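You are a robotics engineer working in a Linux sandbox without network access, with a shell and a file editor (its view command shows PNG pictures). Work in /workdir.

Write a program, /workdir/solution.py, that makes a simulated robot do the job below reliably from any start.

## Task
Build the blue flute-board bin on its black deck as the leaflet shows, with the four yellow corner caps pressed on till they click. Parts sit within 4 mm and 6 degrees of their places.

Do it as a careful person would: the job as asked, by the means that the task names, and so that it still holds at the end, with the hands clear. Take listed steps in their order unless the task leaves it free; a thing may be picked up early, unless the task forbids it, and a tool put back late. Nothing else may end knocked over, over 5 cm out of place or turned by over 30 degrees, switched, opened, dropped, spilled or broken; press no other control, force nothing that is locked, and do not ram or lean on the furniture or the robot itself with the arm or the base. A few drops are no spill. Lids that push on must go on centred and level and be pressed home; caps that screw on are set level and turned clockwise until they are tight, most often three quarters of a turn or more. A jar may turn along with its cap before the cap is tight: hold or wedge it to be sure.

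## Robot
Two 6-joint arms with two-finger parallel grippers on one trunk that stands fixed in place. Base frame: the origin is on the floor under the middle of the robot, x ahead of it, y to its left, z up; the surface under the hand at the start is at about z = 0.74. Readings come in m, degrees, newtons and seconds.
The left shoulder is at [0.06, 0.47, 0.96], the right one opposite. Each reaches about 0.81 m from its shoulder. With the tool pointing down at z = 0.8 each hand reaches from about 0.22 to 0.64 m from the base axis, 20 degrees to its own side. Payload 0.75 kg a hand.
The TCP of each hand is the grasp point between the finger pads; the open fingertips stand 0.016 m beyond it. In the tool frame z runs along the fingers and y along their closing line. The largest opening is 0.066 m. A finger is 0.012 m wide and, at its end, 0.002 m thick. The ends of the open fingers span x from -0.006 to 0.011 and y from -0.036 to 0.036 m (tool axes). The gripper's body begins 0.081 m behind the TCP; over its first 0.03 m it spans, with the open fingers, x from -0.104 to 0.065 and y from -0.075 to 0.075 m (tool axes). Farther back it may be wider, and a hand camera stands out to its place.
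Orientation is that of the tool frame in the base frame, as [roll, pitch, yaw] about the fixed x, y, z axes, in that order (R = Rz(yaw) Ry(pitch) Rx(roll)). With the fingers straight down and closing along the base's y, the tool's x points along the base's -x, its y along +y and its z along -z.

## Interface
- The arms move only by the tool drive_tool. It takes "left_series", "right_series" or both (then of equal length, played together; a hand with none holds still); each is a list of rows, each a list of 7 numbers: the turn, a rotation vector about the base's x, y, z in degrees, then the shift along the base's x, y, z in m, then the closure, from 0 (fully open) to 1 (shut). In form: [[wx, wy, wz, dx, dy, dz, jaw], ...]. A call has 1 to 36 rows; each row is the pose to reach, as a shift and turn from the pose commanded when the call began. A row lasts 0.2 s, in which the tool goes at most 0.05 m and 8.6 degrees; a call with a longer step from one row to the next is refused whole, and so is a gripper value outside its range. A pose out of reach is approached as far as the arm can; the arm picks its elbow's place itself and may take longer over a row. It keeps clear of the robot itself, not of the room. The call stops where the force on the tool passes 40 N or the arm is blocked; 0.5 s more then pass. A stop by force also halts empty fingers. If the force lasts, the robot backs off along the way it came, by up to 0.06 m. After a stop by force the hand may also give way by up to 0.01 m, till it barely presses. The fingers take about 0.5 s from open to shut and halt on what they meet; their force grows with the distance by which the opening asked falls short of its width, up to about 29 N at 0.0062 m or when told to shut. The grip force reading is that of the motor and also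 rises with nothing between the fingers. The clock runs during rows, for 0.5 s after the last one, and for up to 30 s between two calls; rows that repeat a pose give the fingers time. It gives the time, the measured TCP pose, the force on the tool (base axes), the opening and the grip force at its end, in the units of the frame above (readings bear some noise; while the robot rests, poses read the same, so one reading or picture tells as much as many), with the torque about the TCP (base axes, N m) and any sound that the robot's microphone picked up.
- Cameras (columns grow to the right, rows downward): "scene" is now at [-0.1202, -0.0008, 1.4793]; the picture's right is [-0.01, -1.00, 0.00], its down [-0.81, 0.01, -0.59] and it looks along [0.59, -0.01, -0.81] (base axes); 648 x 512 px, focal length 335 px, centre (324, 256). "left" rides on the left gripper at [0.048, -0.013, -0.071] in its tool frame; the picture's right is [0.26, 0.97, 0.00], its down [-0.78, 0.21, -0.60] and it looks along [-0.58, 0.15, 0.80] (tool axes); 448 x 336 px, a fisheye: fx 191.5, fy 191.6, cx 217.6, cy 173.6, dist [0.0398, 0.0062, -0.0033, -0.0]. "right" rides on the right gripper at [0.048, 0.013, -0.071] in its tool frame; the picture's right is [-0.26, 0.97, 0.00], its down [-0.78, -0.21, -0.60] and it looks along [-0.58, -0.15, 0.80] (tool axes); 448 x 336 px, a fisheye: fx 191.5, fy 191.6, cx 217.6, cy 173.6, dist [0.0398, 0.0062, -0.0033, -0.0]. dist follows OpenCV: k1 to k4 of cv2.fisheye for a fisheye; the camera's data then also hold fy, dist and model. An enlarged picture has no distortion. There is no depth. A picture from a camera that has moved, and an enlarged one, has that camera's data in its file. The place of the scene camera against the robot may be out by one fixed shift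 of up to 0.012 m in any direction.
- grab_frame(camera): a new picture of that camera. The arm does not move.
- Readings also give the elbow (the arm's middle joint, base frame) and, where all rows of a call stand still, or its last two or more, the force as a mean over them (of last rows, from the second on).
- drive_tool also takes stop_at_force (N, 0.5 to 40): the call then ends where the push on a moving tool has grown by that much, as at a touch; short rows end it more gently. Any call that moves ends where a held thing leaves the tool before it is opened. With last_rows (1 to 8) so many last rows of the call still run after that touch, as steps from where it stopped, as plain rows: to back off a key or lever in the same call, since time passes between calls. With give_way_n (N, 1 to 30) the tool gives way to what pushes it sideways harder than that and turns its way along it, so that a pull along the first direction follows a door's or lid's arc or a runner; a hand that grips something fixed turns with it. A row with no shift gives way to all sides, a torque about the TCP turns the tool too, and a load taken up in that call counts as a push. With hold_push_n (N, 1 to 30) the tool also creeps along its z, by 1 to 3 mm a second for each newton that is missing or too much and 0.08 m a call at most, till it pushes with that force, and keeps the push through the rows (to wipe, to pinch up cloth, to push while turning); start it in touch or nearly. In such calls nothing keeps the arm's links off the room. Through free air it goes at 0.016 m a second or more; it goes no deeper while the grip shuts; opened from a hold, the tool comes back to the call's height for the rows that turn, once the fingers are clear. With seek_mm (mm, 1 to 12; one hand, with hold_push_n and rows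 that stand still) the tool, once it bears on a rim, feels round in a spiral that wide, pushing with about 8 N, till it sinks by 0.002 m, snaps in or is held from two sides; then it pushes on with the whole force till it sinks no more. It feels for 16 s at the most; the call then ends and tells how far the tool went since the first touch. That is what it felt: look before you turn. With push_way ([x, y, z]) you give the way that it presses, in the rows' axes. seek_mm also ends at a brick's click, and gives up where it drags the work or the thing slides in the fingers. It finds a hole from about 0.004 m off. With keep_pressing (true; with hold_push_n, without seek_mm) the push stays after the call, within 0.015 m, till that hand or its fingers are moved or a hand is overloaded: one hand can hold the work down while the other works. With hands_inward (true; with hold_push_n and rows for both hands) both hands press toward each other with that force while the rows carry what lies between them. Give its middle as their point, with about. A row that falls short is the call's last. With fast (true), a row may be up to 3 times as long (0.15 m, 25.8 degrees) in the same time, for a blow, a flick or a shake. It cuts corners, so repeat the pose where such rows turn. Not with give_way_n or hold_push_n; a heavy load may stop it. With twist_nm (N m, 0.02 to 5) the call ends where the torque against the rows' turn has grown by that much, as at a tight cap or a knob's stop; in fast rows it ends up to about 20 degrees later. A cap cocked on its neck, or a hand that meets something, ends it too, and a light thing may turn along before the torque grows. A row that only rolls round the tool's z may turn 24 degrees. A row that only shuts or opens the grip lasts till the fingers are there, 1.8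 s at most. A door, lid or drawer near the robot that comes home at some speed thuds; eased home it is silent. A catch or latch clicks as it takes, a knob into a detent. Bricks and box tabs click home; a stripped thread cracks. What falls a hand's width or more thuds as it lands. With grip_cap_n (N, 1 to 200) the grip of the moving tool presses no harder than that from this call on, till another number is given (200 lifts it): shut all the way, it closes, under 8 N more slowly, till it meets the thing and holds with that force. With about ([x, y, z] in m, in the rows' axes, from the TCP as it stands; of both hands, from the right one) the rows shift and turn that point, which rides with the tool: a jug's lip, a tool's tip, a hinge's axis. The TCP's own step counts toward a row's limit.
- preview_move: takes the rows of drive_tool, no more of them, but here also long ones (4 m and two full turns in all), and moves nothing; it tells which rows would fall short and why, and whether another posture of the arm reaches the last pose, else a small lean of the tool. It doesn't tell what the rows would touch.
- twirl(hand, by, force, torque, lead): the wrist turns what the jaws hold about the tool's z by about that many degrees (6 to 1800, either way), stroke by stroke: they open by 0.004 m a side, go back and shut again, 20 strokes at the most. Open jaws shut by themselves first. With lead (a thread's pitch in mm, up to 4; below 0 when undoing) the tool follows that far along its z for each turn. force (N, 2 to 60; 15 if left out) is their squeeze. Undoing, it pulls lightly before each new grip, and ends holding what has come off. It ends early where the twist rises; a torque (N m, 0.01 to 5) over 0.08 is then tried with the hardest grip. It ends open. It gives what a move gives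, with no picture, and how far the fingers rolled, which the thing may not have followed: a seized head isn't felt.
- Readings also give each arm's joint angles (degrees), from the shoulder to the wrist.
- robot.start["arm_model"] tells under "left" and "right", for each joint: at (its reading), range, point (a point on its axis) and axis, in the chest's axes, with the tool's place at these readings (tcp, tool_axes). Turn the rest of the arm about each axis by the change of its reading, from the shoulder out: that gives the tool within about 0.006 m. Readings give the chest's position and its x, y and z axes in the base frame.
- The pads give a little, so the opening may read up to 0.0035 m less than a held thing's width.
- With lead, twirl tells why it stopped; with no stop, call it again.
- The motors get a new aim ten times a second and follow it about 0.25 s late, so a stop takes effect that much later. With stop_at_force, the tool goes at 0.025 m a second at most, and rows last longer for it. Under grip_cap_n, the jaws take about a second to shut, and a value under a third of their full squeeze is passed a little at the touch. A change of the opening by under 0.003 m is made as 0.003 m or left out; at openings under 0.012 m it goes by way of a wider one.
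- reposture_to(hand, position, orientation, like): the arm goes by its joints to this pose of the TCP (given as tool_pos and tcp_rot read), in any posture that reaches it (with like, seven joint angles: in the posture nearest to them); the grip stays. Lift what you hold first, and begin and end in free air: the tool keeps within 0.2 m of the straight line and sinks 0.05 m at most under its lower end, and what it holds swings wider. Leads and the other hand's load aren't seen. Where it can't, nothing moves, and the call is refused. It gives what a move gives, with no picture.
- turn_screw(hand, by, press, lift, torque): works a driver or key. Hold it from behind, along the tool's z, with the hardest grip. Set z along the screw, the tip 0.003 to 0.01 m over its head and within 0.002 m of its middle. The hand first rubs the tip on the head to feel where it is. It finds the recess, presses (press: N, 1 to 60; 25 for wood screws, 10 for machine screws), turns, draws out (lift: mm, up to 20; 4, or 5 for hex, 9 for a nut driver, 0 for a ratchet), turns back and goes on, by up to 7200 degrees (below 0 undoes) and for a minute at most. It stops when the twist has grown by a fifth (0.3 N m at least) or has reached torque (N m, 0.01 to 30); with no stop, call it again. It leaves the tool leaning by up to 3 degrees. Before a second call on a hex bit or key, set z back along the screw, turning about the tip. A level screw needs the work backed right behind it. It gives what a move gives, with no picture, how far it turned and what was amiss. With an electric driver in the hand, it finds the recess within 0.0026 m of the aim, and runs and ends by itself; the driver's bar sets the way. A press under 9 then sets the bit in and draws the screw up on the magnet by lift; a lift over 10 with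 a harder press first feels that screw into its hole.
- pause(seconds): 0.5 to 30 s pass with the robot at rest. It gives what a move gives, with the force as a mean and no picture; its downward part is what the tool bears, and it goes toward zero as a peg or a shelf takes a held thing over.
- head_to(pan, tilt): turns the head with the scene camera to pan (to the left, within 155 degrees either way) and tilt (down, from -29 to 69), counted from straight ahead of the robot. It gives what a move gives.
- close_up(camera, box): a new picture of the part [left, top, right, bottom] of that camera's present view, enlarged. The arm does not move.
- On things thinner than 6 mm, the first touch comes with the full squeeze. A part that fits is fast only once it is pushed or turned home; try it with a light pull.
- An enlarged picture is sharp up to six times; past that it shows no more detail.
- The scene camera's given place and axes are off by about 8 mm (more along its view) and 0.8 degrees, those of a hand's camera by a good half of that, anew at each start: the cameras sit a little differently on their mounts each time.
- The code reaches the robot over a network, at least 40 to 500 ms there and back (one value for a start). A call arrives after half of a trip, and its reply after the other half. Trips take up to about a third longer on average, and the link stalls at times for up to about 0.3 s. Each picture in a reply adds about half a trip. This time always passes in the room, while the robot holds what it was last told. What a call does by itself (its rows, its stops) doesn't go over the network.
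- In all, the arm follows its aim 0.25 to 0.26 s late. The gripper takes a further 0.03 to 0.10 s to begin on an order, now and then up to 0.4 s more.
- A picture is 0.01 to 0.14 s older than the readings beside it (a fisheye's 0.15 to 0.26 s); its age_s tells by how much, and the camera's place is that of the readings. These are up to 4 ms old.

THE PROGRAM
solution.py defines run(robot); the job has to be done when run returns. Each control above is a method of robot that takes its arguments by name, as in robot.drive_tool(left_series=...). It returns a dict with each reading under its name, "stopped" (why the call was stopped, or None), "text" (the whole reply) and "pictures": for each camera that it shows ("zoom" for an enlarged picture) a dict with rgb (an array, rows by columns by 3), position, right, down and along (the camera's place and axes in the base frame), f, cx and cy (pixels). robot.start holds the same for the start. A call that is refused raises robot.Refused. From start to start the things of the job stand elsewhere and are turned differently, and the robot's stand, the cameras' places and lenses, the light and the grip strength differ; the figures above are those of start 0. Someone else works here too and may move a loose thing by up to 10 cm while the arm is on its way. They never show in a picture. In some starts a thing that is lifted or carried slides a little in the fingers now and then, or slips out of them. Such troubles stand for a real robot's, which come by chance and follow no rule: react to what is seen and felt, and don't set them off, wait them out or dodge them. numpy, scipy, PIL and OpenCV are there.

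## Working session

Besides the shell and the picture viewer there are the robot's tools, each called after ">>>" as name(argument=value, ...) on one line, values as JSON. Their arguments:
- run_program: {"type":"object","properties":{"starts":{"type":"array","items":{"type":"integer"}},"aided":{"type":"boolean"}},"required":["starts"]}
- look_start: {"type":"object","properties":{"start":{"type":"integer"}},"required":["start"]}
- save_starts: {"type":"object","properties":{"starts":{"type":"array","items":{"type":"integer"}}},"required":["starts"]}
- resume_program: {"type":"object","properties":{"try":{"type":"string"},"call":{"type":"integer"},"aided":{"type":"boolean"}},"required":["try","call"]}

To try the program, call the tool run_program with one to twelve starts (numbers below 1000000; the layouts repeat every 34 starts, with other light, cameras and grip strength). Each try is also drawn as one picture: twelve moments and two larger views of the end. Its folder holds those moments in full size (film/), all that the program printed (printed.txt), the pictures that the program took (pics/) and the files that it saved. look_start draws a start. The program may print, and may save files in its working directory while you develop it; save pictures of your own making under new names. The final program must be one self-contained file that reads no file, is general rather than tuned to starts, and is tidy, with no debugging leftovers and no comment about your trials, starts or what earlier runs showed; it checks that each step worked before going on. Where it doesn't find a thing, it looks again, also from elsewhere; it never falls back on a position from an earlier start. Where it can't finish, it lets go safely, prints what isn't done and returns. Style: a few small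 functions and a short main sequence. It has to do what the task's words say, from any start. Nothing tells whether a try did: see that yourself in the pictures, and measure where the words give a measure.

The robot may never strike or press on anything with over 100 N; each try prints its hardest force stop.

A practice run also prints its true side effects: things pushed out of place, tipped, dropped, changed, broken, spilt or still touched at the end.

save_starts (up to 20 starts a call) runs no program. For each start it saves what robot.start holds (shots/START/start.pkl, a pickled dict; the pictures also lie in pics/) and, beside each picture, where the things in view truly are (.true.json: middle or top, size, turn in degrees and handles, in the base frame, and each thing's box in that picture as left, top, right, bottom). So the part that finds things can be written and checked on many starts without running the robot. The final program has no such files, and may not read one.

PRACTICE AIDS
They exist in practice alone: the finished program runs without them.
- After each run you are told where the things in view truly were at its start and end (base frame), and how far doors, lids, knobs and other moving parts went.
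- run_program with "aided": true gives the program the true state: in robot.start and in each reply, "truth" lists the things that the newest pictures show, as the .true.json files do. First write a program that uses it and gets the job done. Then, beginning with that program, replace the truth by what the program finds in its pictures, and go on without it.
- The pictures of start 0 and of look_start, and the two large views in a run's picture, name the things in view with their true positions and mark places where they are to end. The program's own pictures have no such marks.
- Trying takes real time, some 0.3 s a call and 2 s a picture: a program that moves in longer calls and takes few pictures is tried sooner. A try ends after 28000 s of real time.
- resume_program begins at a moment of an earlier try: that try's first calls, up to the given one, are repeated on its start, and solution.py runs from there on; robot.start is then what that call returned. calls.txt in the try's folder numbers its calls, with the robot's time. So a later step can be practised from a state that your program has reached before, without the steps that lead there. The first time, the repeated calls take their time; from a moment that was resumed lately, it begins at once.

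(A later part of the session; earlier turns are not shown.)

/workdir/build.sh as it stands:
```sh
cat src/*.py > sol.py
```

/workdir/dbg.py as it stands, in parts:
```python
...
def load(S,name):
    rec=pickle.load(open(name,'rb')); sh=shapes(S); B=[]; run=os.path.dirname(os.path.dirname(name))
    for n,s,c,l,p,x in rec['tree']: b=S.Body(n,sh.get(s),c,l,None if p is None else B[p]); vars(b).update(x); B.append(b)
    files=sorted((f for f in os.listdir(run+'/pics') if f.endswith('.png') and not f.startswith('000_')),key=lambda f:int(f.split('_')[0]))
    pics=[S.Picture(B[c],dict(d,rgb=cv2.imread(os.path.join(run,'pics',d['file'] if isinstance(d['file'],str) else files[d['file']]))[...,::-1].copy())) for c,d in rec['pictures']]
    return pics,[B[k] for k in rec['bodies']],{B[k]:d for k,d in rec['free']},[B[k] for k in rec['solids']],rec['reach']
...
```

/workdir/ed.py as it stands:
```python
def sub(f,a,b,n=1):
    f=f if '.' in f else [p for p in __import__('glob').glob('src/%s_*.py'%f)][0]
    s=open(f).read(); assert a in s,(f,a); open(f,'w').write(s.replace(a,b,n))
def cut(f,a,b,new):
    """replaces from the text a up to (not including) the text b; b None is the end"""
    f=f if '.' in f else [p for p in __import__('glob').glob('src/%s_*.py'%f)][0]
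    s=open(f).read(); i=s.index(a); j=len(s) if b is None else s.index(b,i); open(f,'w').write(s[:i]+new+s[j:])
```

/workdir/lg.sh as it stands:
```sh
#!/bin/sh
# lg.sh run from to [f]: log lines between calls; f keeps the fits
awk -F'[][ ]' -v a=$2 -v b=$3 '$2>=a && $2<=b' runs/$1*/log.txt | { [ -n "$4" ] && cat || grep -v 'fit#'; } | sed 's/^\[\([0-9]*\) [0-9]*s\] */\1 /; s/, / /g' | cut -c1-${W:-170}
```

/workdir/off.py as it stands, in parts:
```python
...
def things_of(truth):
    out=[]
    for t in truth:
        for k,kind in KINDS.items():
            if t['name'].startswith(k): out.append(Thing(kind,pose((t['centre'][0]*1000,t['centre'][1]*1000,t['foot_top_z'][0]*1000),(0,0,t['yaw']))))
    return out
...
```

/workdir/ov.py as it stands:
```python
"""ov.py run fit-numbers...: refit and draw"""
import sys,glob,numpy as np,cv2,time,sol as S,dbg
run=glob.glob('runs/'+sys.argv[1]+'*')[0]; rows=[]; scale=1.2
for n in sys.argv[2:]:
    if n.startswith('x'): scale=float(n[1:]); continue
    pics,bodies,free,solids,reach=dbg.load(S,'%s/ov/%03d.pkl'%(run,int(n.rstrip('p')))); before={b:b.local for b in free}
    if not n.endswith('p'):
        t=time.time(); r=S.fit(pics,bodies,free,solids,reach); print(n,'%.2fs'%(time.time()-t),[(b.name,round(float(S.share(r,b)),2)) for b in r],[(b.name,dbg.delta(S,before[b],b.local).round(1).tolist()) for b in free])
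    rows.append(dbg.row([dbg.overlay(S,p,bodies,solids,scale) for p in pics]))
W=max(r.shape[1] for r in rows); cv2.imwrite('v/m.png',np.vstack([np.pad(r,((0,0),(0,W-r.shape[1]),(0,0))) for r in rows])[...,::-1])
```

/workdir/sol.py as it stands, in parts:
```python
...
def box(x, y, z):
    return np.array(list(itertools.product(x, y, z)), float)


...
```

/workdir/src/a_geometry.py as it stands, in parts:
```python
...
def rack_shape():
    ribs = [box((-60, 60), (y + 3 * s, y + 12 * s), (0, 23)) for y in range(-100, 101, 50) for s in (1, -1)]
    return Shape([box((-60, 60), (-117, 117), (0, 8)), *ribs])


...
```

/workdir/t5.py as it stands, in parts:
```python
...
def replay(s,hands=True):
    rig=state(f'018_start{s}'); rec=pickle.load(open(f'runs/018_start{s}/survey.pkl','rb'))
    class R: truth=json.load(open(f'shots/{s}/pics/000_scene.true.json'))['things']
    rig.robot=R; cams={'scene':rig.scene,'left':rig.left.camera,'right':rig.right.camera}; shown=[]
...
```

```bash
cd /workdir && python3 - <<'E'
from ed import *
sub('a',"box((-60, 60), (y + 3 * s, y + 12 * s), (0, 23))","box((-59.7, 59.7), (y + 3 * s, y + 11.5 * s), (0, 22))")
sub('a',"box((-60, 60), (-117, 117), (0, 8))","box((-59.7, 59.7), (-117, 117), (0, 7))")
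import json
for s in (0,5):
  for t in json.load(open(f'shots/{s}/pics/000_scene.true.json'))['things']: print(t['name'],t['centre'],t['foot_top_z'],t['yaw'])
E
sh build.sh; grep -n 'fit#' runs/028_start0/log.txt | sed -n 180,200p | cut -c1-100; python3 ov.py 028_start0 187 189 x1.1
```

```text
bin deck [0.354, 0.103, 0.754] [0.74, 0.768] -59.0
grooved corner post [0.603, -0.093, 0.806] [0.746, 0.867] -101.0
grooved corner post [0.593, -0.147, 0.806] [0.746, 0.867] -11.0
grooved corner post [0.583, -0.201, 0.806] [0.746, 0.867] -101.0
grooved corner post [0.573, -0.255, 0.806] [0.746, 0.867] -11.0
long bin wall [0.559, 0.383, 0.791] [0.748, 0.835] -104.0
edge channel [0.494, -0.187, 0.748] [0.74, 0.756] -90.0
long bin wall [0.608, 0.371, 0.791] [0.748, 0.835] -104.0
edge channel [0.367, -0.362, 0.748] [0.74, 0.756] 153.0
short bin wall [0.414, 0.421, 0.793] [0.748, 0.837] -104.0
short bin wall [0.462, 0.408, 0.793] [0.748, 0.837] -104.0
short bin wall [0.511, 0.396, 0.793] [0.748, 0.837] -104.0
corner cap [0.568, 0.051, 0.748] [0.74, 0.756] -56.0
corner cap [0.309, -0.13, 0.748] [0.74, 0.756] 13.0
corner cap [0.365, -0.272, 0.748] [0.74, 0.756] -27.0
corner cap [0.23, -0.082, 0.748] [0.74, 0.756] 13.0
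bin deck [0.436, 0.137, 0.754] [0.74, 0.768] -9.0
grooved corner post [0.677, -0.114, 0.806] [0.746, 0.867] -96.0
grooved corner post [0.672, -0.169, 0.806] [0.746, 0.867] -6.0
grooved corner post [0.666, -0.224, 0.806] [0.746, 0.867] -96.0
grooved corner post [0.66, -0.278, 0.806] [0.746, 0.867] -6.0
long bin wall [0.653, 0.391, 0.791] [0.748, 0.835] -81.0
edge channel [0.51, -0.147, 0.748] [0.74, 0.756] -92.0
long bin wall [0.702, 0.399, 0.791] [0.748, 0.835] -81.0
edge channel [0.368, -0.151, 0.748] [0.74, 0.756] 65.0
short bin wall [0.504, 0.369, 0.793] [0.748, 0.837] -81.0
short bin wall [0.554, 0.376, 0.793] [0.748, 0.837] -81.0
short bin wall [0.603, 0.384, 0.793] [0.748, 0.837] -81.0
corner cap [0.454, -0.032, 0.748] [0.74, 0.756] -44.0
corner cap [0.46, -0.15, 0.748] [0.74, 0.756] -8.0
corner cap [0.45, -0.365, 0.748] [0.74, 0.756] -80.0
corner cap [0.644, 0.13, 0.748] [0.74, 0.756] 80.0
278:[588 583s] fit#179 0.3s ra=0.71 di=0.66 wa=0.50 wa=0.35 wa=0.00 de=0.81 st=0.52 po=0.59 po=0.00 
279:[591 586s] fit#180 0.9s wa=0.91 de=0.79 wa=0.82 wa=0.79 po=0.90 po=0.00 po=0.65 po=0.94 | 
281:[596 590s] fit#181 0.5s wa=0.90 de=0.74 wa=0.83 wa=0.81 po=0.90 po=0.00 po=0.76 po=0.89 | 
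283:[600 594s] fit#182 0.5s wa=0.92 de=0.77 wa=0.82 wa=0.79 po=0.89 po=0.00 po=0.71 po=0.90 | 
286:[606 604s] fit#183 0.6s wa=0.92 de=0.69 wa=0.80 wa=0.84 po=0.44 po=0.00 po=0.76 po=0.90 | 
288:[611 608s] fit#184 0.6s wa=0.91 de=0.67 wa=0.88 wa=0.87 po=0.78 po=0.00 po=0.80 po=0.89 | 
291:[616 614s] fit#185 1.1s ra=0.79 di=0.68 wa=0.75 wa=0.83 wa=0.85 wa=0.65 de=0.74 st=0.70 po=0.86 
293:[620 624s] fit#186 0.2s ra=0.58 di=0.80 wa=0.83 wa=0.00 wa=0.00 wa=0.00 de=0.00 st=0.00 po=0.00 
294:[620 624s] fit#187 0.1s ra=0.58 di=0.80 wa=0.83 wa=0.00 wa=0.00 wa=0.00 de=0.00 st=0.00 po=0.00 
295:[623 626s] fit#188 0.3s wa=0.93 ra=0.72 di=0.94 | 
296:[627 629s] fit#189 0.3s wa=0.88 ra=0.66 di=0.90 | 
297:[633 632s] fit#190 0.2s wa=0.91 ra=0.69 di=0.89 | 
298:[641 637s] fit#191 0.2s wa=0.93 | hand[1.1 0.3 -0.5 -0.1 0.2 0.1]
300:[645 642s] fit#192 0.3s ra=0.54 di=0.00 wa=0.29 wa=0.37 wa=0.00 de=0.75 st=0.63 po=0.69 po=0.00 
301:[645 642s] fit#193 0.2s ra=0.54 di=0.00 wa=0.31 wa=0.37 wa=0.00 de=0.75 st=0.63 po=0.69 po=0.00 
302:[648 645s] fit#194 0.7s wa=0.65 de=0.70 wa=0.31 wa=0.77 wa=0.91 po=0.68 po=0.83 po=0.80 po=0.00 
304:[653 650s] fit#195 0.4s wa=0.65 de=0.69 wa=0.31 wa=0.73 wa=0.92 po=0.68 po=0.87 po=0.88 po=0.00 
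306:[658 656s] fit#196 0.5s wa=0.64 de=0.79 wa=0.33 wa=0.66 wa=0.81 po=0.68 po=0.82 po=0.73 po=0.00 
308:[663 661s] fit#197 0.4s wa=0.62 de=0.70 wa=0.39 wa=0.71 wa=0.83 po=0.66 po=0.85 po=0.89 po=0.00 
310:[668 667s] fit#198 0.5s wa=0.62 de=0.63 wa=0.34 wa=0.60 wa=0.87 po=0.70 po=0.80 po=0.86 po=0.00 
312:[673 672s] fit#199 0.5s wa=0.59 de=0.82 wa=0.34 wa=0.27 wa=0.89 po=0.69 po=0.85 po=0.66 po=0.00 
187 0.17s [('rack', 0.89), ('divider', 0.79), ('short wall', 0.83), ('short wall', 0.0), ('long wall', 0.0), ('long wall', 0.0), ('deck', 0.0), ('stand', 0.0), ('post', 0.0), ('post', 0.0), ('post', 0.0), ('post', 0.0), ('cap', 0.0), ('cap', 0.0), ('cap', 0.0), ('cap', 0.0), ('channel', 0.0), ('channel', 0.0)] [('left hand', [1.2, -0.2, -1.0, -0.2, -0.4, 0.1])]
189 0.50s [('short wall', 0.9), ('rack', 0.86), ('divider', 0.9)] [('left hand', [-0.6, 0.3, -1.1, 0.1, 0.0, 0.0]), ('grip', [0.0, 0.0, 0.0, 0.0, 0.0, 0.0]), ('short wall', [0.5, -1.4, 0.2, -0.3, -0.3, -0.2]), ('rack', [0.5, 0.4, 0.2, -0.0, 0.0, 0.1]), ('divider', [0.2, -1.0, 0.5, 0.0, -0.2, -0.2])]
```

View /workdir/v/m.png

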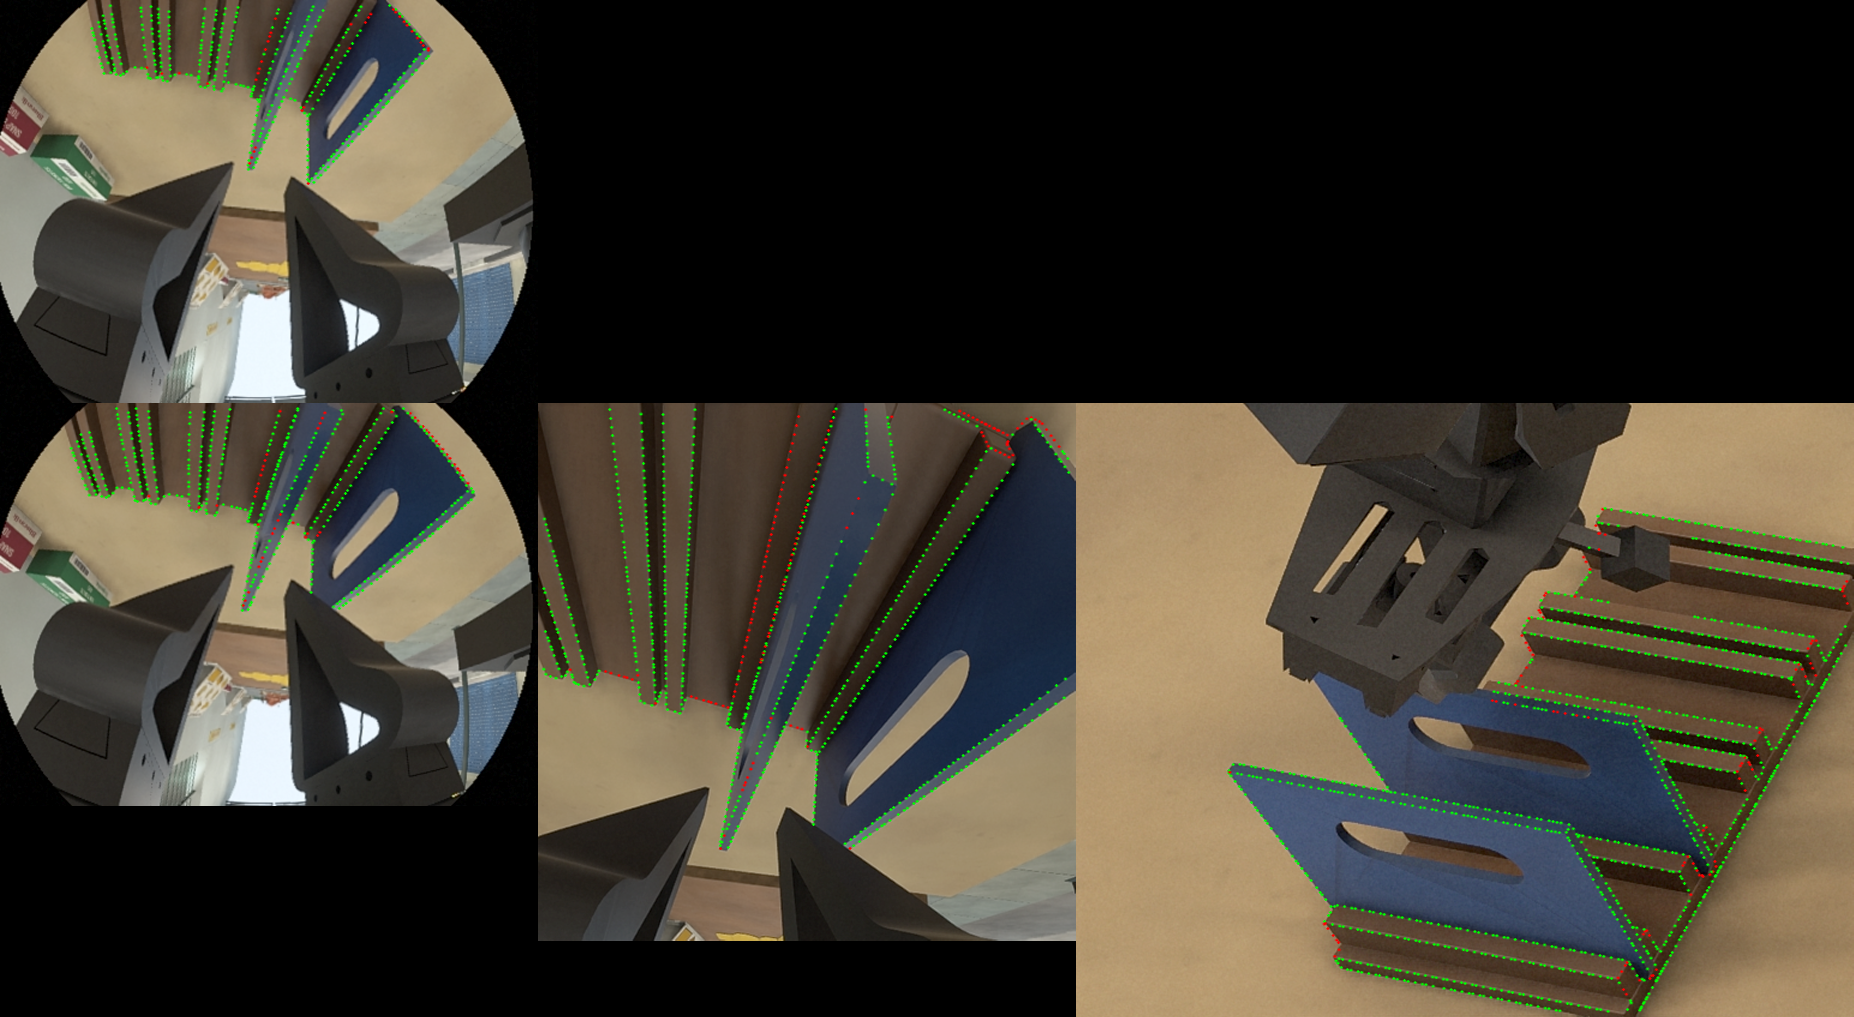

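```bash
cd /workdir && python3 ov.py 028_start5 141p 142p 157p 158p x0.9; grep -h '' runs/028_start5/log.txt | awk -F'[][ ]' '$2>=448 && $2<=460 || $2>=505 && $2<=515' | grep says
```

```text
(no output)
```

View /workdir/v/m.png

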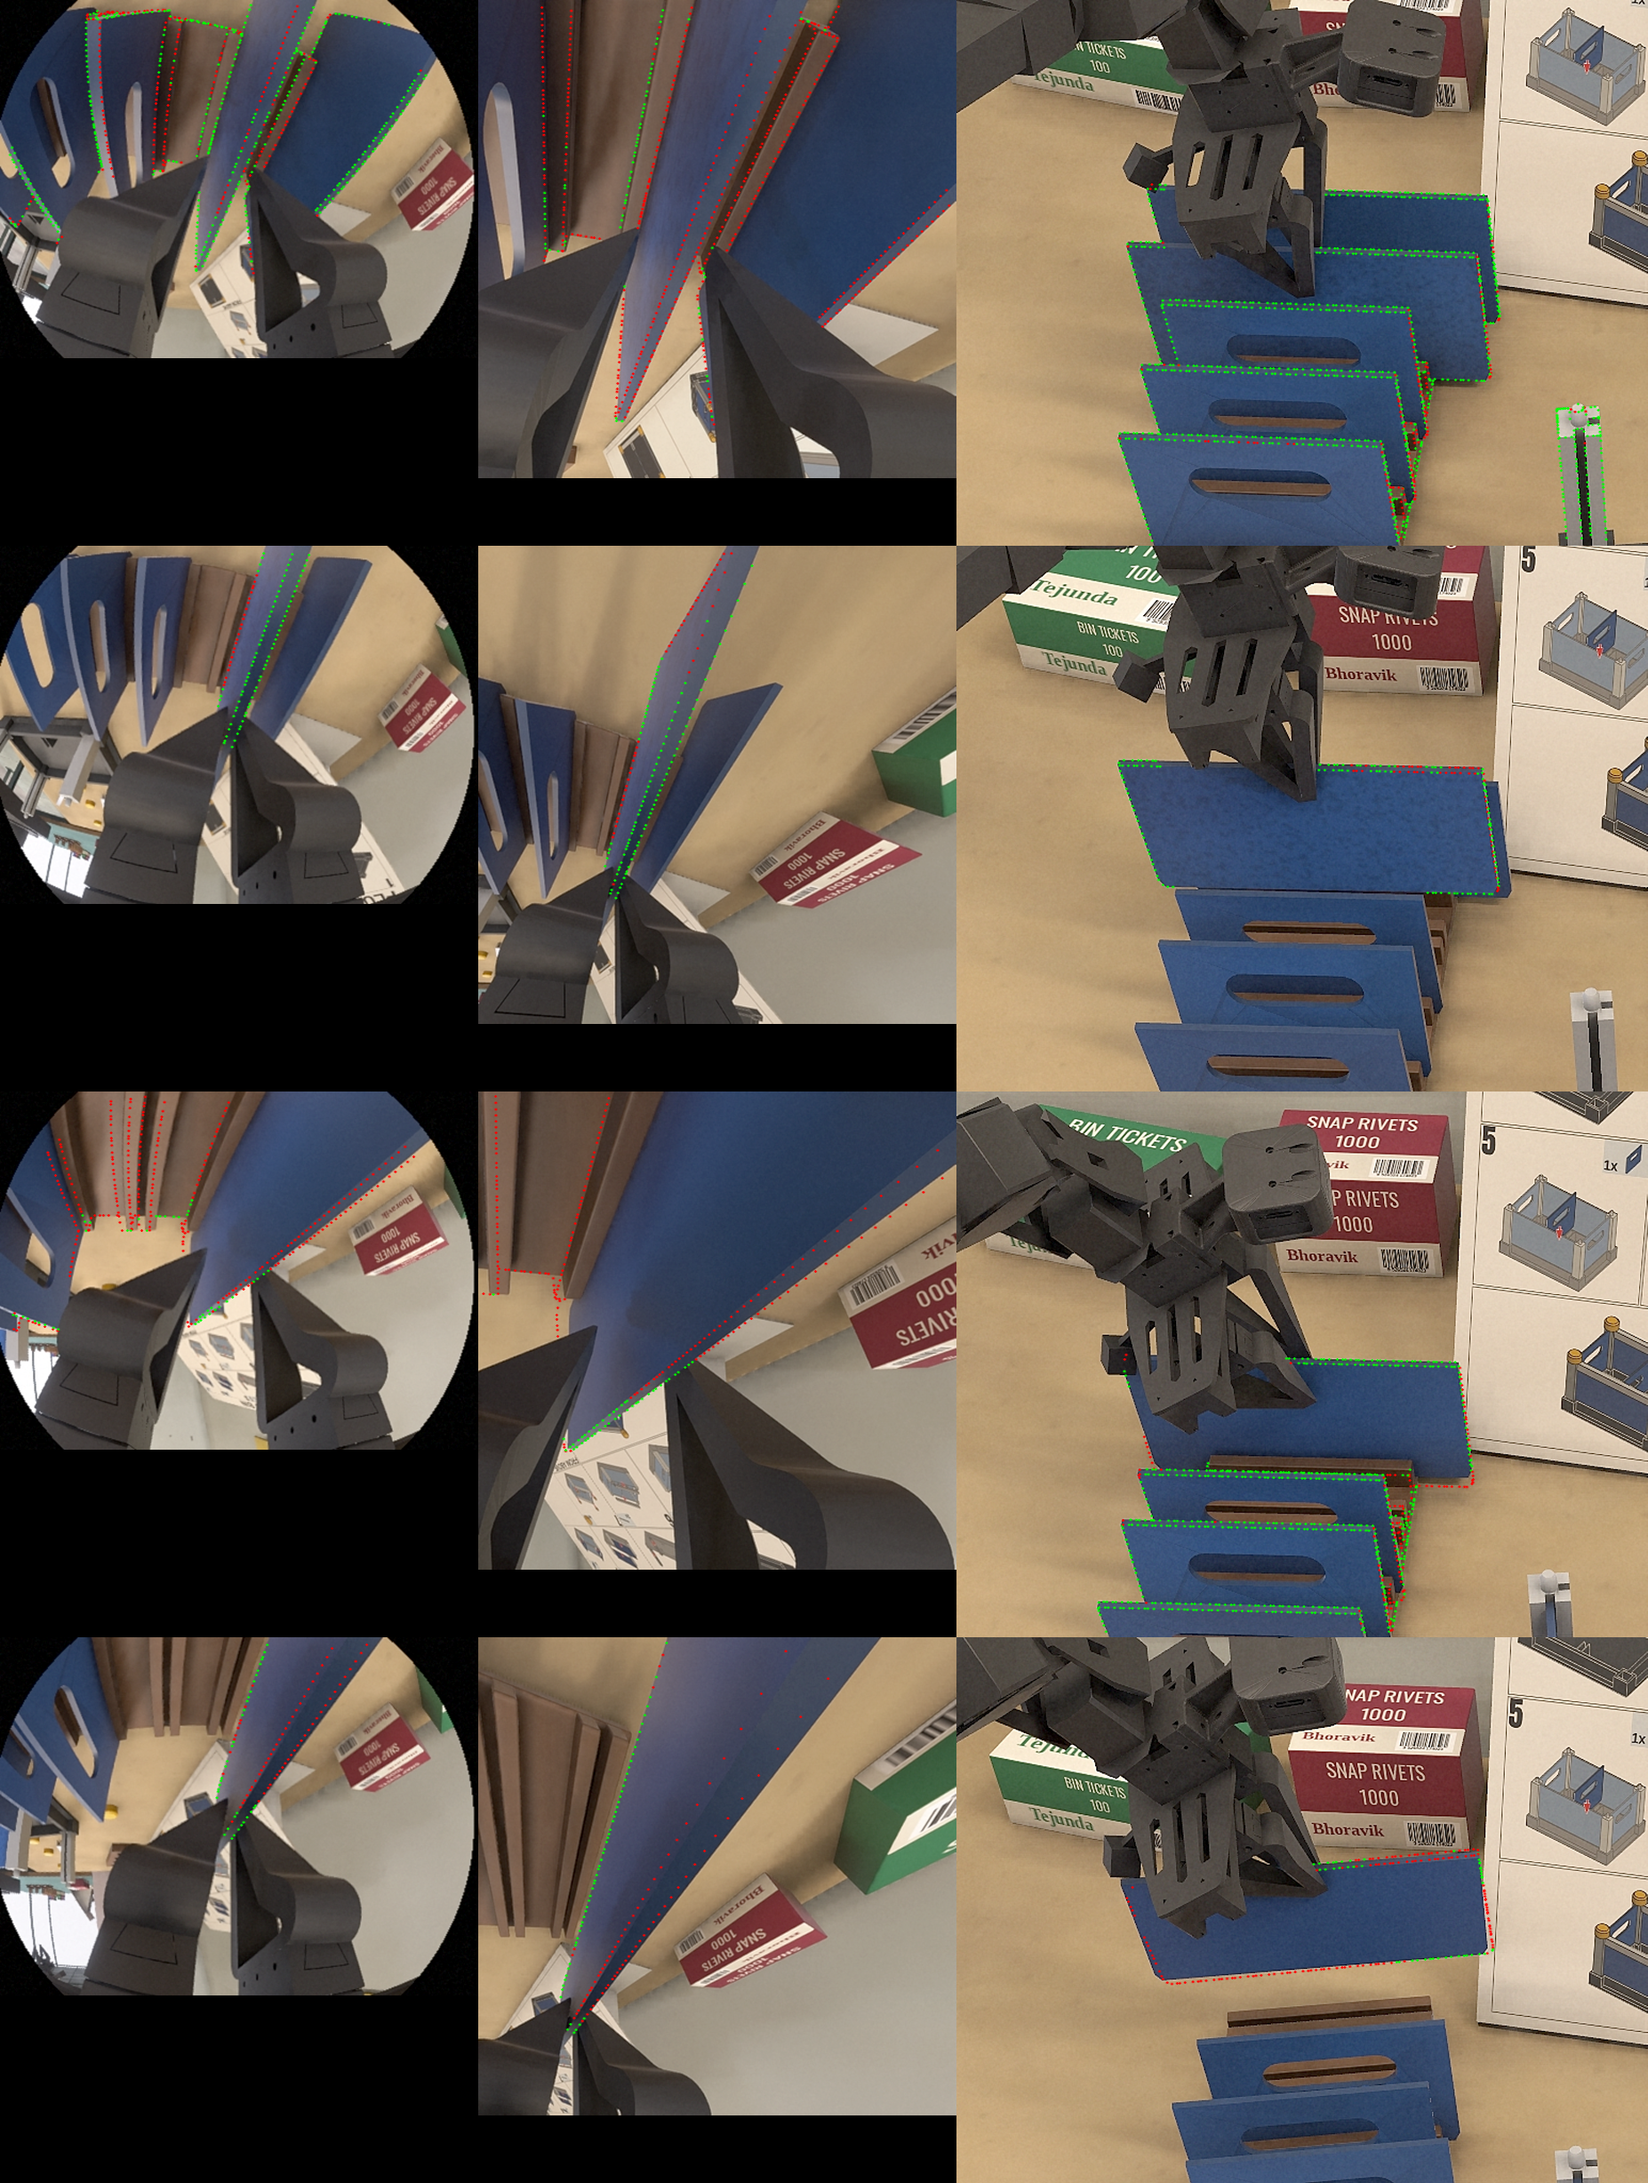

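```bash
cd /workdir && W=200 ./lg.sh 028_start5 1000 1300 | grep -v 'offset\|press'; echo; W=200 ./lg.sh 028_start5 1 180;  echo; W=200 ./lg.sh 028_start0 150 260 | grep -v press; cat t3.py
```

```text
1002 seated [0.6 -0.2 0.1 0.0 0.3 0.2]
1004 SURVEY
1007 TAKE right cap (470,-357,24) lean 48 head -96 tilt 0 cost 4.4
1031 INSERT cap (-100,70,-30) joints [46 68 34 2 30 0]
1055 says ['heard: snap']
1061 seated [-0.0 0.2 -2.3 -0.3 0.0 0.0]
1062 SURVEY
1065 DRAG left short wall (367,92,-73) lean 10 head -73 tilt 0 cost 0.0 (463,121,-163) -> (462,104,-162) 2
1090 SURVEY
1093 DRAG left long wall (440,176,20) lean 10 head 20 tilt 0 cost 0.0 (464,110,-160) -> (462,104,-162) 2
1109 TROUBLE the long wall is not between the fingers
1113 SURVEY
1116 DRAG left short wall (369,76,-70) lean 10 head -70 tilt 0 cost 0.0 (463,110,-160) -> (462,104,-162) 2
1142 SURVEY
1145 TAKE left cap (659,141,-6) lean 40 head -66 tilt 0 cost 2.8
1167 INSERT cap (-100,-70,150) joints [-19 39 85 -54 41 90]
1197 says ['heard: snap']
1203 seated [0.6 0.1 -0.5 -0.3 0.1 -0.1]
1204 SURVEY

8 SURVEY
12 TAKE right post (683,-212,-95) lean 45 head -5 tilt 0 cost 2.4
35 INSERT post (100,70,180) joints [56 51 74 60 23 -74]
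41 offset [12.4 -13.1 129.2 -0.1 0.2 6.2] grip [6.4 -5.9 -1.4] lean [0.0 0.0] Fz -1.4
46 offset [-2.9 0.3 28.0 0.6 0.5 1.5] grip [6.7 -6.3 -1.7] lean [0.0 0.0] Fz 4.7
51 offset [0.5 1.2 29.9 0.5 -0.1 0.4] grip [6.7 -6.5 -1.7] lean [0.0 0.0] Fz 4.3
56 offset [0.7 3.4 30.2 0.3 0.2 -0.4] grip [6.7 -6.4 -1.8] lean [0.0 0.0] Fz 2.4
61 offset [1.8 1.9 30.6 0.0 -0.4 -0.4] grip [6.7 -6.3 -1.7] lean [0.0 0.0] Fz 4.0
66 offset [-1.5 -0.4 29.4 0.2 0.2 0.7] grip [6.6 -6.7 -1.8] lean [0.0 -0.0] Fz 4.7
71 offset [-1.4 1.3 29.2 0.3 0.1 0.2] grip [6.6 -6.6 -1.8] lean [0.0 0.0] Fz 4.4
75 offset [0.2 3.9 22.6 0.7 0.0 -0.4] grip [6.6 -6.8 -1.6] lean [-0.0 0.0] Fz 7.2
80 offset [1.0 1.7 29.8 0.3 -0.2 -0.1] grip [6.7 -6.6 -1.8] lean [-0.0 0.0] Fz 3.7
85 offset [0.5 1.1 31.7 0.2 -0.0 -0.2] grip [6.6 -6.9 -1.8] lean [0.0 0.0] Fz 4.1
89 offset [0.8 3.3 22.4 0.3 0.1 -0.2] grip [6.5 -6.8 -1.2] lean [0.0 -0.0] Fz 9.0
94 offset [0.6 1.7 29.9 0.4 -0.1 0.1] grip [6.5 -6.9 -1.2] lean [-0.0 0.0] Fz 4.6
98 offset [0.9 3.3 22.5 0.4 0.0 -0.1] grip [6.3 -6.9 -0.5] lean [0.0 0.0] Fz 8.0
103 offset [2.0 1.8 30.1 0.6 -0.4 -0.5] grip [6.3 -6.9 -0.7] lean [0.0 0.0] Fz 5.0
107 offset [1.1 3.3 22.6 0.9 0.1 -0.1] grip [6.3 -6.9 -0.6] lean [-0.0 0.0] Fz 7.2
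107 TROUBLE the post does not enter its seat
110 SURVEY
114 DIFFERS ['post(232,-569,-70) e[-6.0 -8.0 -8.0] a2 tilt44']
114 INSERT post (100,70,180) joints [60 50 73 44 16 -51]
120 offset [4.5 3.4 146.8 0.8 -0.7 -1.4] grip [6.7 -7.1 -1.6] lean [0.0 0.0] Fz -0.7
125 offset [-2.5 -2.2 25.8 -0.2 0.6 1.5] grip [6.6 -7.0 -1.5] lean [0.0 0.0] Fz 4.1
130 offset [1.1 1.4 30.1 0.4 -0.2 -0.2] grip [6.5 -7.0 -1.5] lean [0.0 0.0] Fz 4.9
135 offset [0.8 1.2 29.5 0.1 0.1 -0.1] grip [6.6 -6.9 -1.5] lean [-0.0 0.0] Fz 4.5
140 offset [-0.0 2.3 30.4 0.6 -0.1 0.3] grip [6.5 -7.0 -1.6] lean [0.0 0.0] Fz 3.9
145 offset [1.4 2.2 30.8 0.2 -0.1 -0.4] grip [6.6 -7.0 -1.6] lean [0.0 0.0] Fz 4.4
150 offset [1.7 0.4 28.6 -0.1 -0.2 -0.2] grip [6.6 -7.0 -1.6] lean [0.0 -0.0] Fz 4.5
155 offset [-0.5 1.8 29.3 0.5 0.1 -0.0] grip [6.5 -7.0 -1.6] lean [0.0 0.0] Fz 4.5
160 offset [0.2 1.0 29.9 0.2 0.0 -0.1] grip [6.6 -6.9 -1.6] lean [0.0 0.0] Fz 5.0
164 offset [0.4 0.0 15.9 -0.1 -0.2 -1.8] grip [7.2 -5.5 -1.6] lean [-0.0 -0.0] Fz 4.7
167 press 10 sank 10.8 F [1.1 1.4 8.2] opening 18.6
170 offset [-0.3 -1.0 1.1 -1.3 0.1 0.0] grip [6.6 -6.6 -1.4] lean [0.0 0.0] Fz 9.0
175 seated [-0.3 -0.8 1.1 -0.1 0.0 -0.0]
177 SURVEY

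150 offset [5.0 -4.4 148.7 1.6 -2.5 -0.7] grip [-1.1 -2.2 0.1] lean [0.0 -0.0] Fz -0.2
155 offset [3.6 -0.8 27.2 -0.3 -1.0 -2.9] grip [-0.8 -2.3 0.1] lean [0.0 0.0] Fz 4.0
160 offset [2.0 1.2 26.4 -0.1 0.7 1.3] grip [-1.1 -2.0 0.2] lean [0.0 0.0] Fz 4.4
165 offset [-0.4 0.9 26.3 -0.2 0.1 0.6] grip [-1.5 -1.5 0.4] lean [0.0 -0.0] Fz 4.3
169 offset [-0.8 3.6 22.9 -0.9 0.0 -1.2] grip [-1.8 -1.7 2.3] lean [0.0 -0.0] Fz 13.4
174 offset [0.5 0.4 27.6 0.1 -0.1 0.0] grip [-1.8 -1.6 2.4] lean [-0.0 0.0] Fz 4.6
178 offset [0.1 0.0 15.7 0.2 -0.0 -0.0] grip [-1.7 -1.7 2.2] lean [0.0 -0.0] Fz 3.6
184 offset [-0.0 -0.8 1.3 -0.1 0.1 -0.5] grip [-1.9 -1.5 2.4] lean [0.0 -0.0] Fz 6.7
189 seated [-4.5 -1.0 2.8 0.1 -0.0 -0.4]
189 TROUBLE the post stands off its seat
193 SURVEY
197 DIFFERS ['post(273,-1,-12) e[-4.0 -0.0 3.0] a0 tilt0']
197 TAKE left post (276,0,-11) lean 10 head -11 tilt 0 cost 0.0
219 INSERT post (100,-70,90) joints [-51 28 100 -12 43 54]
225 offset [8.4 -1.3 143.7 0.8 -0.4 -0.5] grip [-3.5 3.1 -0.3] lean [0.0 -0.0] Fz 2.5
230 offset [-1.0 0.3 26.6 0.0 -0.0 0.0] grip [-3.6 3.3 -0.2] lean [0.0 0.0] Fz 4.3
235 offset [1.7 -0.4 28.8 -0.1 -0.1 -0.3] grip [-3.6 3.2 -0.2] lean [0.0 0.0] Fz 5.2
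240 offset [1.7 0.3 28.7 -0.0 -0.0 -0.1] grip [-3.6 3.3 -0.2] lean [0.0 0.0] Fz 4.8
245 offset [1.3 0.3 27.5 0.1 -0.3 0.0] grip [-3.6 3.3 -0.2] lean [0.0 0.0] Fz 4.4
250 offset [2.1 1.1 29.3 0.1 -0.0 -0.1] grip [-3.6 3.3 -0.2] lean [0.0 0.0] Fz 4.7
255 offset [-0.2 1.0 27.2 0.4 -0.2 -0.1] grip [-3.6 3.4 -0.2] lean [-0.0 0.0] Fz 4.7
259 offset [0.2 -0.4 14.1 0.1 -0.0 0.1] grip [-3.7 3.5 -0.1] lean [-0.0 0.0] Fz 3.6
"""kinematic dry run of the planner from the recorded surveys"""
from t5 import *
def cached(s):
    f=f'v/rig{s}.pkl'; names=dbg.named(S); ids={id(v):k for k,v in names.items()}
    class Pk(pickle.Pickler):
        def persistent_id(s,o): return ids.get(id(o))
    class Un(pickle.Unpickler):
        def persistent_load(s,k): return names[k]
    if not os.path.exists(f):
        rig,_=replay(s); del rig.picture; rig.robot=None; rig.shown=None; Pk(open(f,'wb')).dump(rig)
    rig=Un(open(f,'rb')).load()
    for arm in rig.arms: arm.error=np.eye(4) if os.environ.get('NOERR') else arm.error
    return rig
def dry(s,verbose=False):
    rig=cached(s); out=[]; lean=lambda w:round(float(arccos(-w.grasp[2,2])))
    def take(w): out.append('%s%s%d%s'%(w.arm.side[0].upper(),w.part.name[:2],lean(w),'t%d'%w.tilt if w.tilt else ''))
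    def insert(arm,part,seat): part.parent,part.local,part.seat=rig.deck,seat,seat
    def lay(arm,part,spot): part.local=spot; out[-1]+='>aside'
    def drag(w,path): rig.deck.local=path[-1]; out.append('[%s%s]'%(w.arm.side[0].upper(),w.part.name[:2]))
    S.take,S.insert,S.lay_down,S.drag=take,insert,lay,drag; t=time.time()
    try:
        for _ in range(45):
            kind,seats=open_seats(rig)
            if not seats: break
            advance(rig,kind,seats)
        else: out.append('LOOP')
    except Trouble as e: out.append('TROUBLE '+str(e)+str([p.T[:2,3].round().tolist() for p in rig.all(kind) if p.parent is not rig.deck]))
    print(s,'%.0fs'%(time.time()-t),'n=%d'%len(out),' '.join(out),flush=True); return rig
if __name__=='__main__':
    for s in map(int,sys.argv[1:]): dry(s)
```

```bash
cd /workdir && W=200 ./lg.sh 028_start0 184 189 f;  W=200 ./lg.sh 028_start1 1 60 f | grep -v offset | cut -c1-220 | head -30; grep -h 'DIFFERS' runs/028_start1/log.txt | cut -c1-150
```

```text
184 fit#064 0.4s po=0.74 de=0.82 po=0.79 | deck[-0.3 0.8 0.0 0.0 0.1 0.4]
184 offset [-0.0 -0.8 1.3 -0.1 0.1 -0.5] grip [-1.9 -1.5 2.4] lean [0.0 -0.0] Fz 6.7
189 fit#065 0.3s po=0.63 de=0.80 po=0.80 | post[-4.5 -1.0 2.8 0.1 -0.0 -0.4]
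189 seated [-4.5 -1.0 2.8 0.1 -0.0 -0.4]
189 TROUBLE the post stands off its seat
3 fit#000 0.1s fi=0.74 fi=0.80 | left[0.2 -0.2 -0.9 -0.1 0.0 0.1]
6 fit#001 0.0s fi=0.62 fi=0.77 | right[1.8 -1.4 -7.5 0.2 0.0 0.3]
8 SURVEY
11 fit#002 2.3s ra=0.42 di=0.83 wa=0.80 wa=0.80 wa=0.84 wa=0.68 de=0.83 st=0.63 po=0.90 po=0.69 po=0.82 po=0.65 | scene[3.7 4.1 -3.9 0.3 -0.2 0.1] rack[-1.0 1.0 0.0 0.0 0.0 0.1] deck[-1.0 -1.4 -0.0 0.
11 fit#003 1.7s ra=0.41 di=0.83 wa=0.79 wa=0.78 wa=0.85 wa=0.68 de=0.83 st=0.63 po=0.89 po=0.68 po=0.82 po=0.67 | scene[0.1 -0.9 -0.4 -0.1 -0.0 0.0]
11 fit#004 3.2s ra=0.40 di=0.83 wa=0.81 wa=0.80 wa=0.84 wa=0.68 de=0.83 st=0.63 po=0.90 po=0.68 po=0.82 po=0.67 ca=0.68 ca=0.68 ca=0.72 ch=0.90 ch=0.69 | cap[1.1 0.2 -0.0 -0.0 -0.0 0.0] channel[1.0 0.
12 fit#005 0.1s po=0.84 po=0.66 po=0.74 po=0.80 | post[0.5 0.3 0.0 0.1 -0.4 -1.3]
12 fit#006 0.1s po=0.83 po=0.72 po=0.69 po=0.91 | post[0.4 -0.3 0.0 -0.2 -0.2 0.9]
12 fit#007 0.1s po=0.62 po=0.51 po=0.47 po=0.69 | 
12 fit#008 0.1s po=0.69 po=0.50 po=0.66 po=0.66 | post[-0.1 0.9 0.0 0.1 -0.0 -3.6]
12 DIFFERS ['cap(209,-139,-96) e[104.0 -26.0 -0.0] a0 tilt0']
15 fit#009 0.2s ra=0.42 di=0.39 wa=0.48 wa=0.39 wa=0.38 wa=0.58 de=0.60 st=0.37 po=0.64 po=0.60 po=0.81 po=0.53 ca=0.46 ca=0.46 ca=0.19 ch=0.82 ch=0.00 | hand[13.1 12.2 -2.1 -2.3 -0.2 6.2]
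15 fit#010 0.2s ra=0.42 di=0.45 wa=0.45 wa=0.33 wa=0.34 wa=0.58 de=0.62 st=0.33 po=0.65 po=0.61 po=0.81 po=0.53 ca=0.42 ca=0.43 ca=0.29 ch=0.81 ch=0.00 | 
16 TAKE right post (409,-248,-18) lean 20 head -18 tilt 0 cost 0.7
19 fit#011 0.2s ra=0.00 di=0.00 wa=0.00 wa=0.00 wa=0.00 wa=0.00 de=0.00 st=0.50 po=0.75 po=0.74 po=0.71 po=0.82 ca=0.26 ca=0.00 ca=0.00 ch=0.40 ch=0.56 ca=0.00 | hand[-1.2 -2.4 3.7 -1.8 0.7 1.0]
19 fit#012 0.2s ra=0.00 di=0.00 wa=0.00 wa=0.00 wa=0.00 wa=0.00 de=0.00 st=0.49 po=0.76 po=0.75 po=0.70 po=0.82 ca=0.28 ca=0.00 ca=0.00 ch=0.40 ch=0.54 ca=0.00 | 
22 fit#013 1.2s po=0.70 st=0.72 po=0.85 po=0.76 po=0.89 ca=0.58 ca=0.00 ch=0.42 ch=0.52 ca=0.00 | hand[-0.7 0.8 0.2 -0.4 0.2 -0.1] post[-0.2 0.3 0.1 0.0 0.1 0.9] post[-0.2 -0.7 0.3 -0.3 0.1 0.9] chann
27 fit#014 1.2s po=0.71 st=0.62 po=0.91 po=0.77 po=0.90 ca=0.63 ca=0.00 ch=0.64 ch=0.55 ca=0.00 | hand[0.7 -0.6 -0.4 0.1 -0.5 0.1] channel[-0.2 3.4 0.0 -0.0 0.0 0.2] channel[0.1 -2.9 -0.0 -0.0 -0.0 -1
32 fit#015 1.0s po=0.65 st=0.60 po=0.91 po=0.91 po=0.91 ca=0.65 ca=0.00 ch=0.00 ch=0.75 ca=0.00 | hand[0.1 0.2 -1.1 0.5 -0.1 -0.0] post[-0.9 0.1 0.4 0.1 0.8 0.7] channel[-0.1 -1.0 0.0 -0.0 0.0 0.9]
41 fit#016 0.2s po=0.78 | hand[0.1 0.2 0.5 -0.1 -0.7 -0.0] grip[1.0 -0.2 -1.5 -1.3 -1.0 0.6]
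41 INSERT post (-100,70,-90) joints [50 61 43 -1 57 -9]
45 fit#017 0.2s ra=0.63 di=0.39 wa=0.58 wa=0.45 wa=0.58 wa=0.36 de=0.86 st=0.00 po=0.00 po=0.00 po=0.00 ca=0.42 ca=0.00 ca=0.39 ch=0.00 ch=0.00 ca=0.00 | hand[-0.4 3.9 -0.8 -1.2 1.4 -1.1]
45 fit#018 0.2s ra=0.63 di=0.39 wa=0.60 wa=0.45 wa=0.58 wa=0.36 de=0.86 st=0.00 po=0.00 po=0.00 po=0.00 ca=0.40 ca=0.00 ca=0.39 ch=0.00 ch=0.00 ca=0.00 | 
48 fit#019 0.3s po=0.80 de=0.87 | hand[-0.5 -1.0 0.0 -0.2 0.1 -0.0] grip[0.3 -0.3 -0.5 -1.2 -0.5 0.5]
53 fit#020 0.2s po=0.80 de=0.81 | hand[-0.5 -0.5 1.1 -0.2 0.4 0.7] grip[0.0 -0.2 -0.0 -1.1 -0.1 0.5]
58 fit#021 0.2s po=0.79 de=0.82 | grip[-0.0 -0.2 -0.1 -1.0 0.0 0.4]
[12 35s]   DIFFERS ['cap(209,-139,-96) e[104.0, -26.0, -0.0] a0 tilt0']
```

```bash
cd /workdir && python3 ov.py 028_start0 64 65p 65 x1.0
```

```text
64 0.41s [('post', 0.74), ('deck', 0.82), ('post', 0.79)] [('right hand', [0.2, -0.5, -0.6, -0.2, -0.1, 0.1]), ('grip', [-0.2, -0.2, 0.3, -0.6, 0.2, 0.3]), ('deck', [-0.3, 0.8, 0.0, 0.0, 0.1, 0.4]), ('post', [-0.0, 0.0, -0.0, -0.1, 0.0, -0.0])]
65 0.35s [('post', 0.63), ('deck', 0.8), ('post', 0.8)] [('right hand', [-0.2, 0.6, -0.7, -0.2, -0.3, -0.2]), ('grip', [-0.0, 0.0, 0.0, 0.0, 0.0, 0.0]), ('deck', [-0.0, 0.0, -0.0, 0.0, 0.0, 0.0]), ('post', [-0.0, -0.0, 0.0, 0.1, -0.1, -0.0]), ('post', [-4.5, -1.0, 2.8, 0.1, -0.0, -0.4])]
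```

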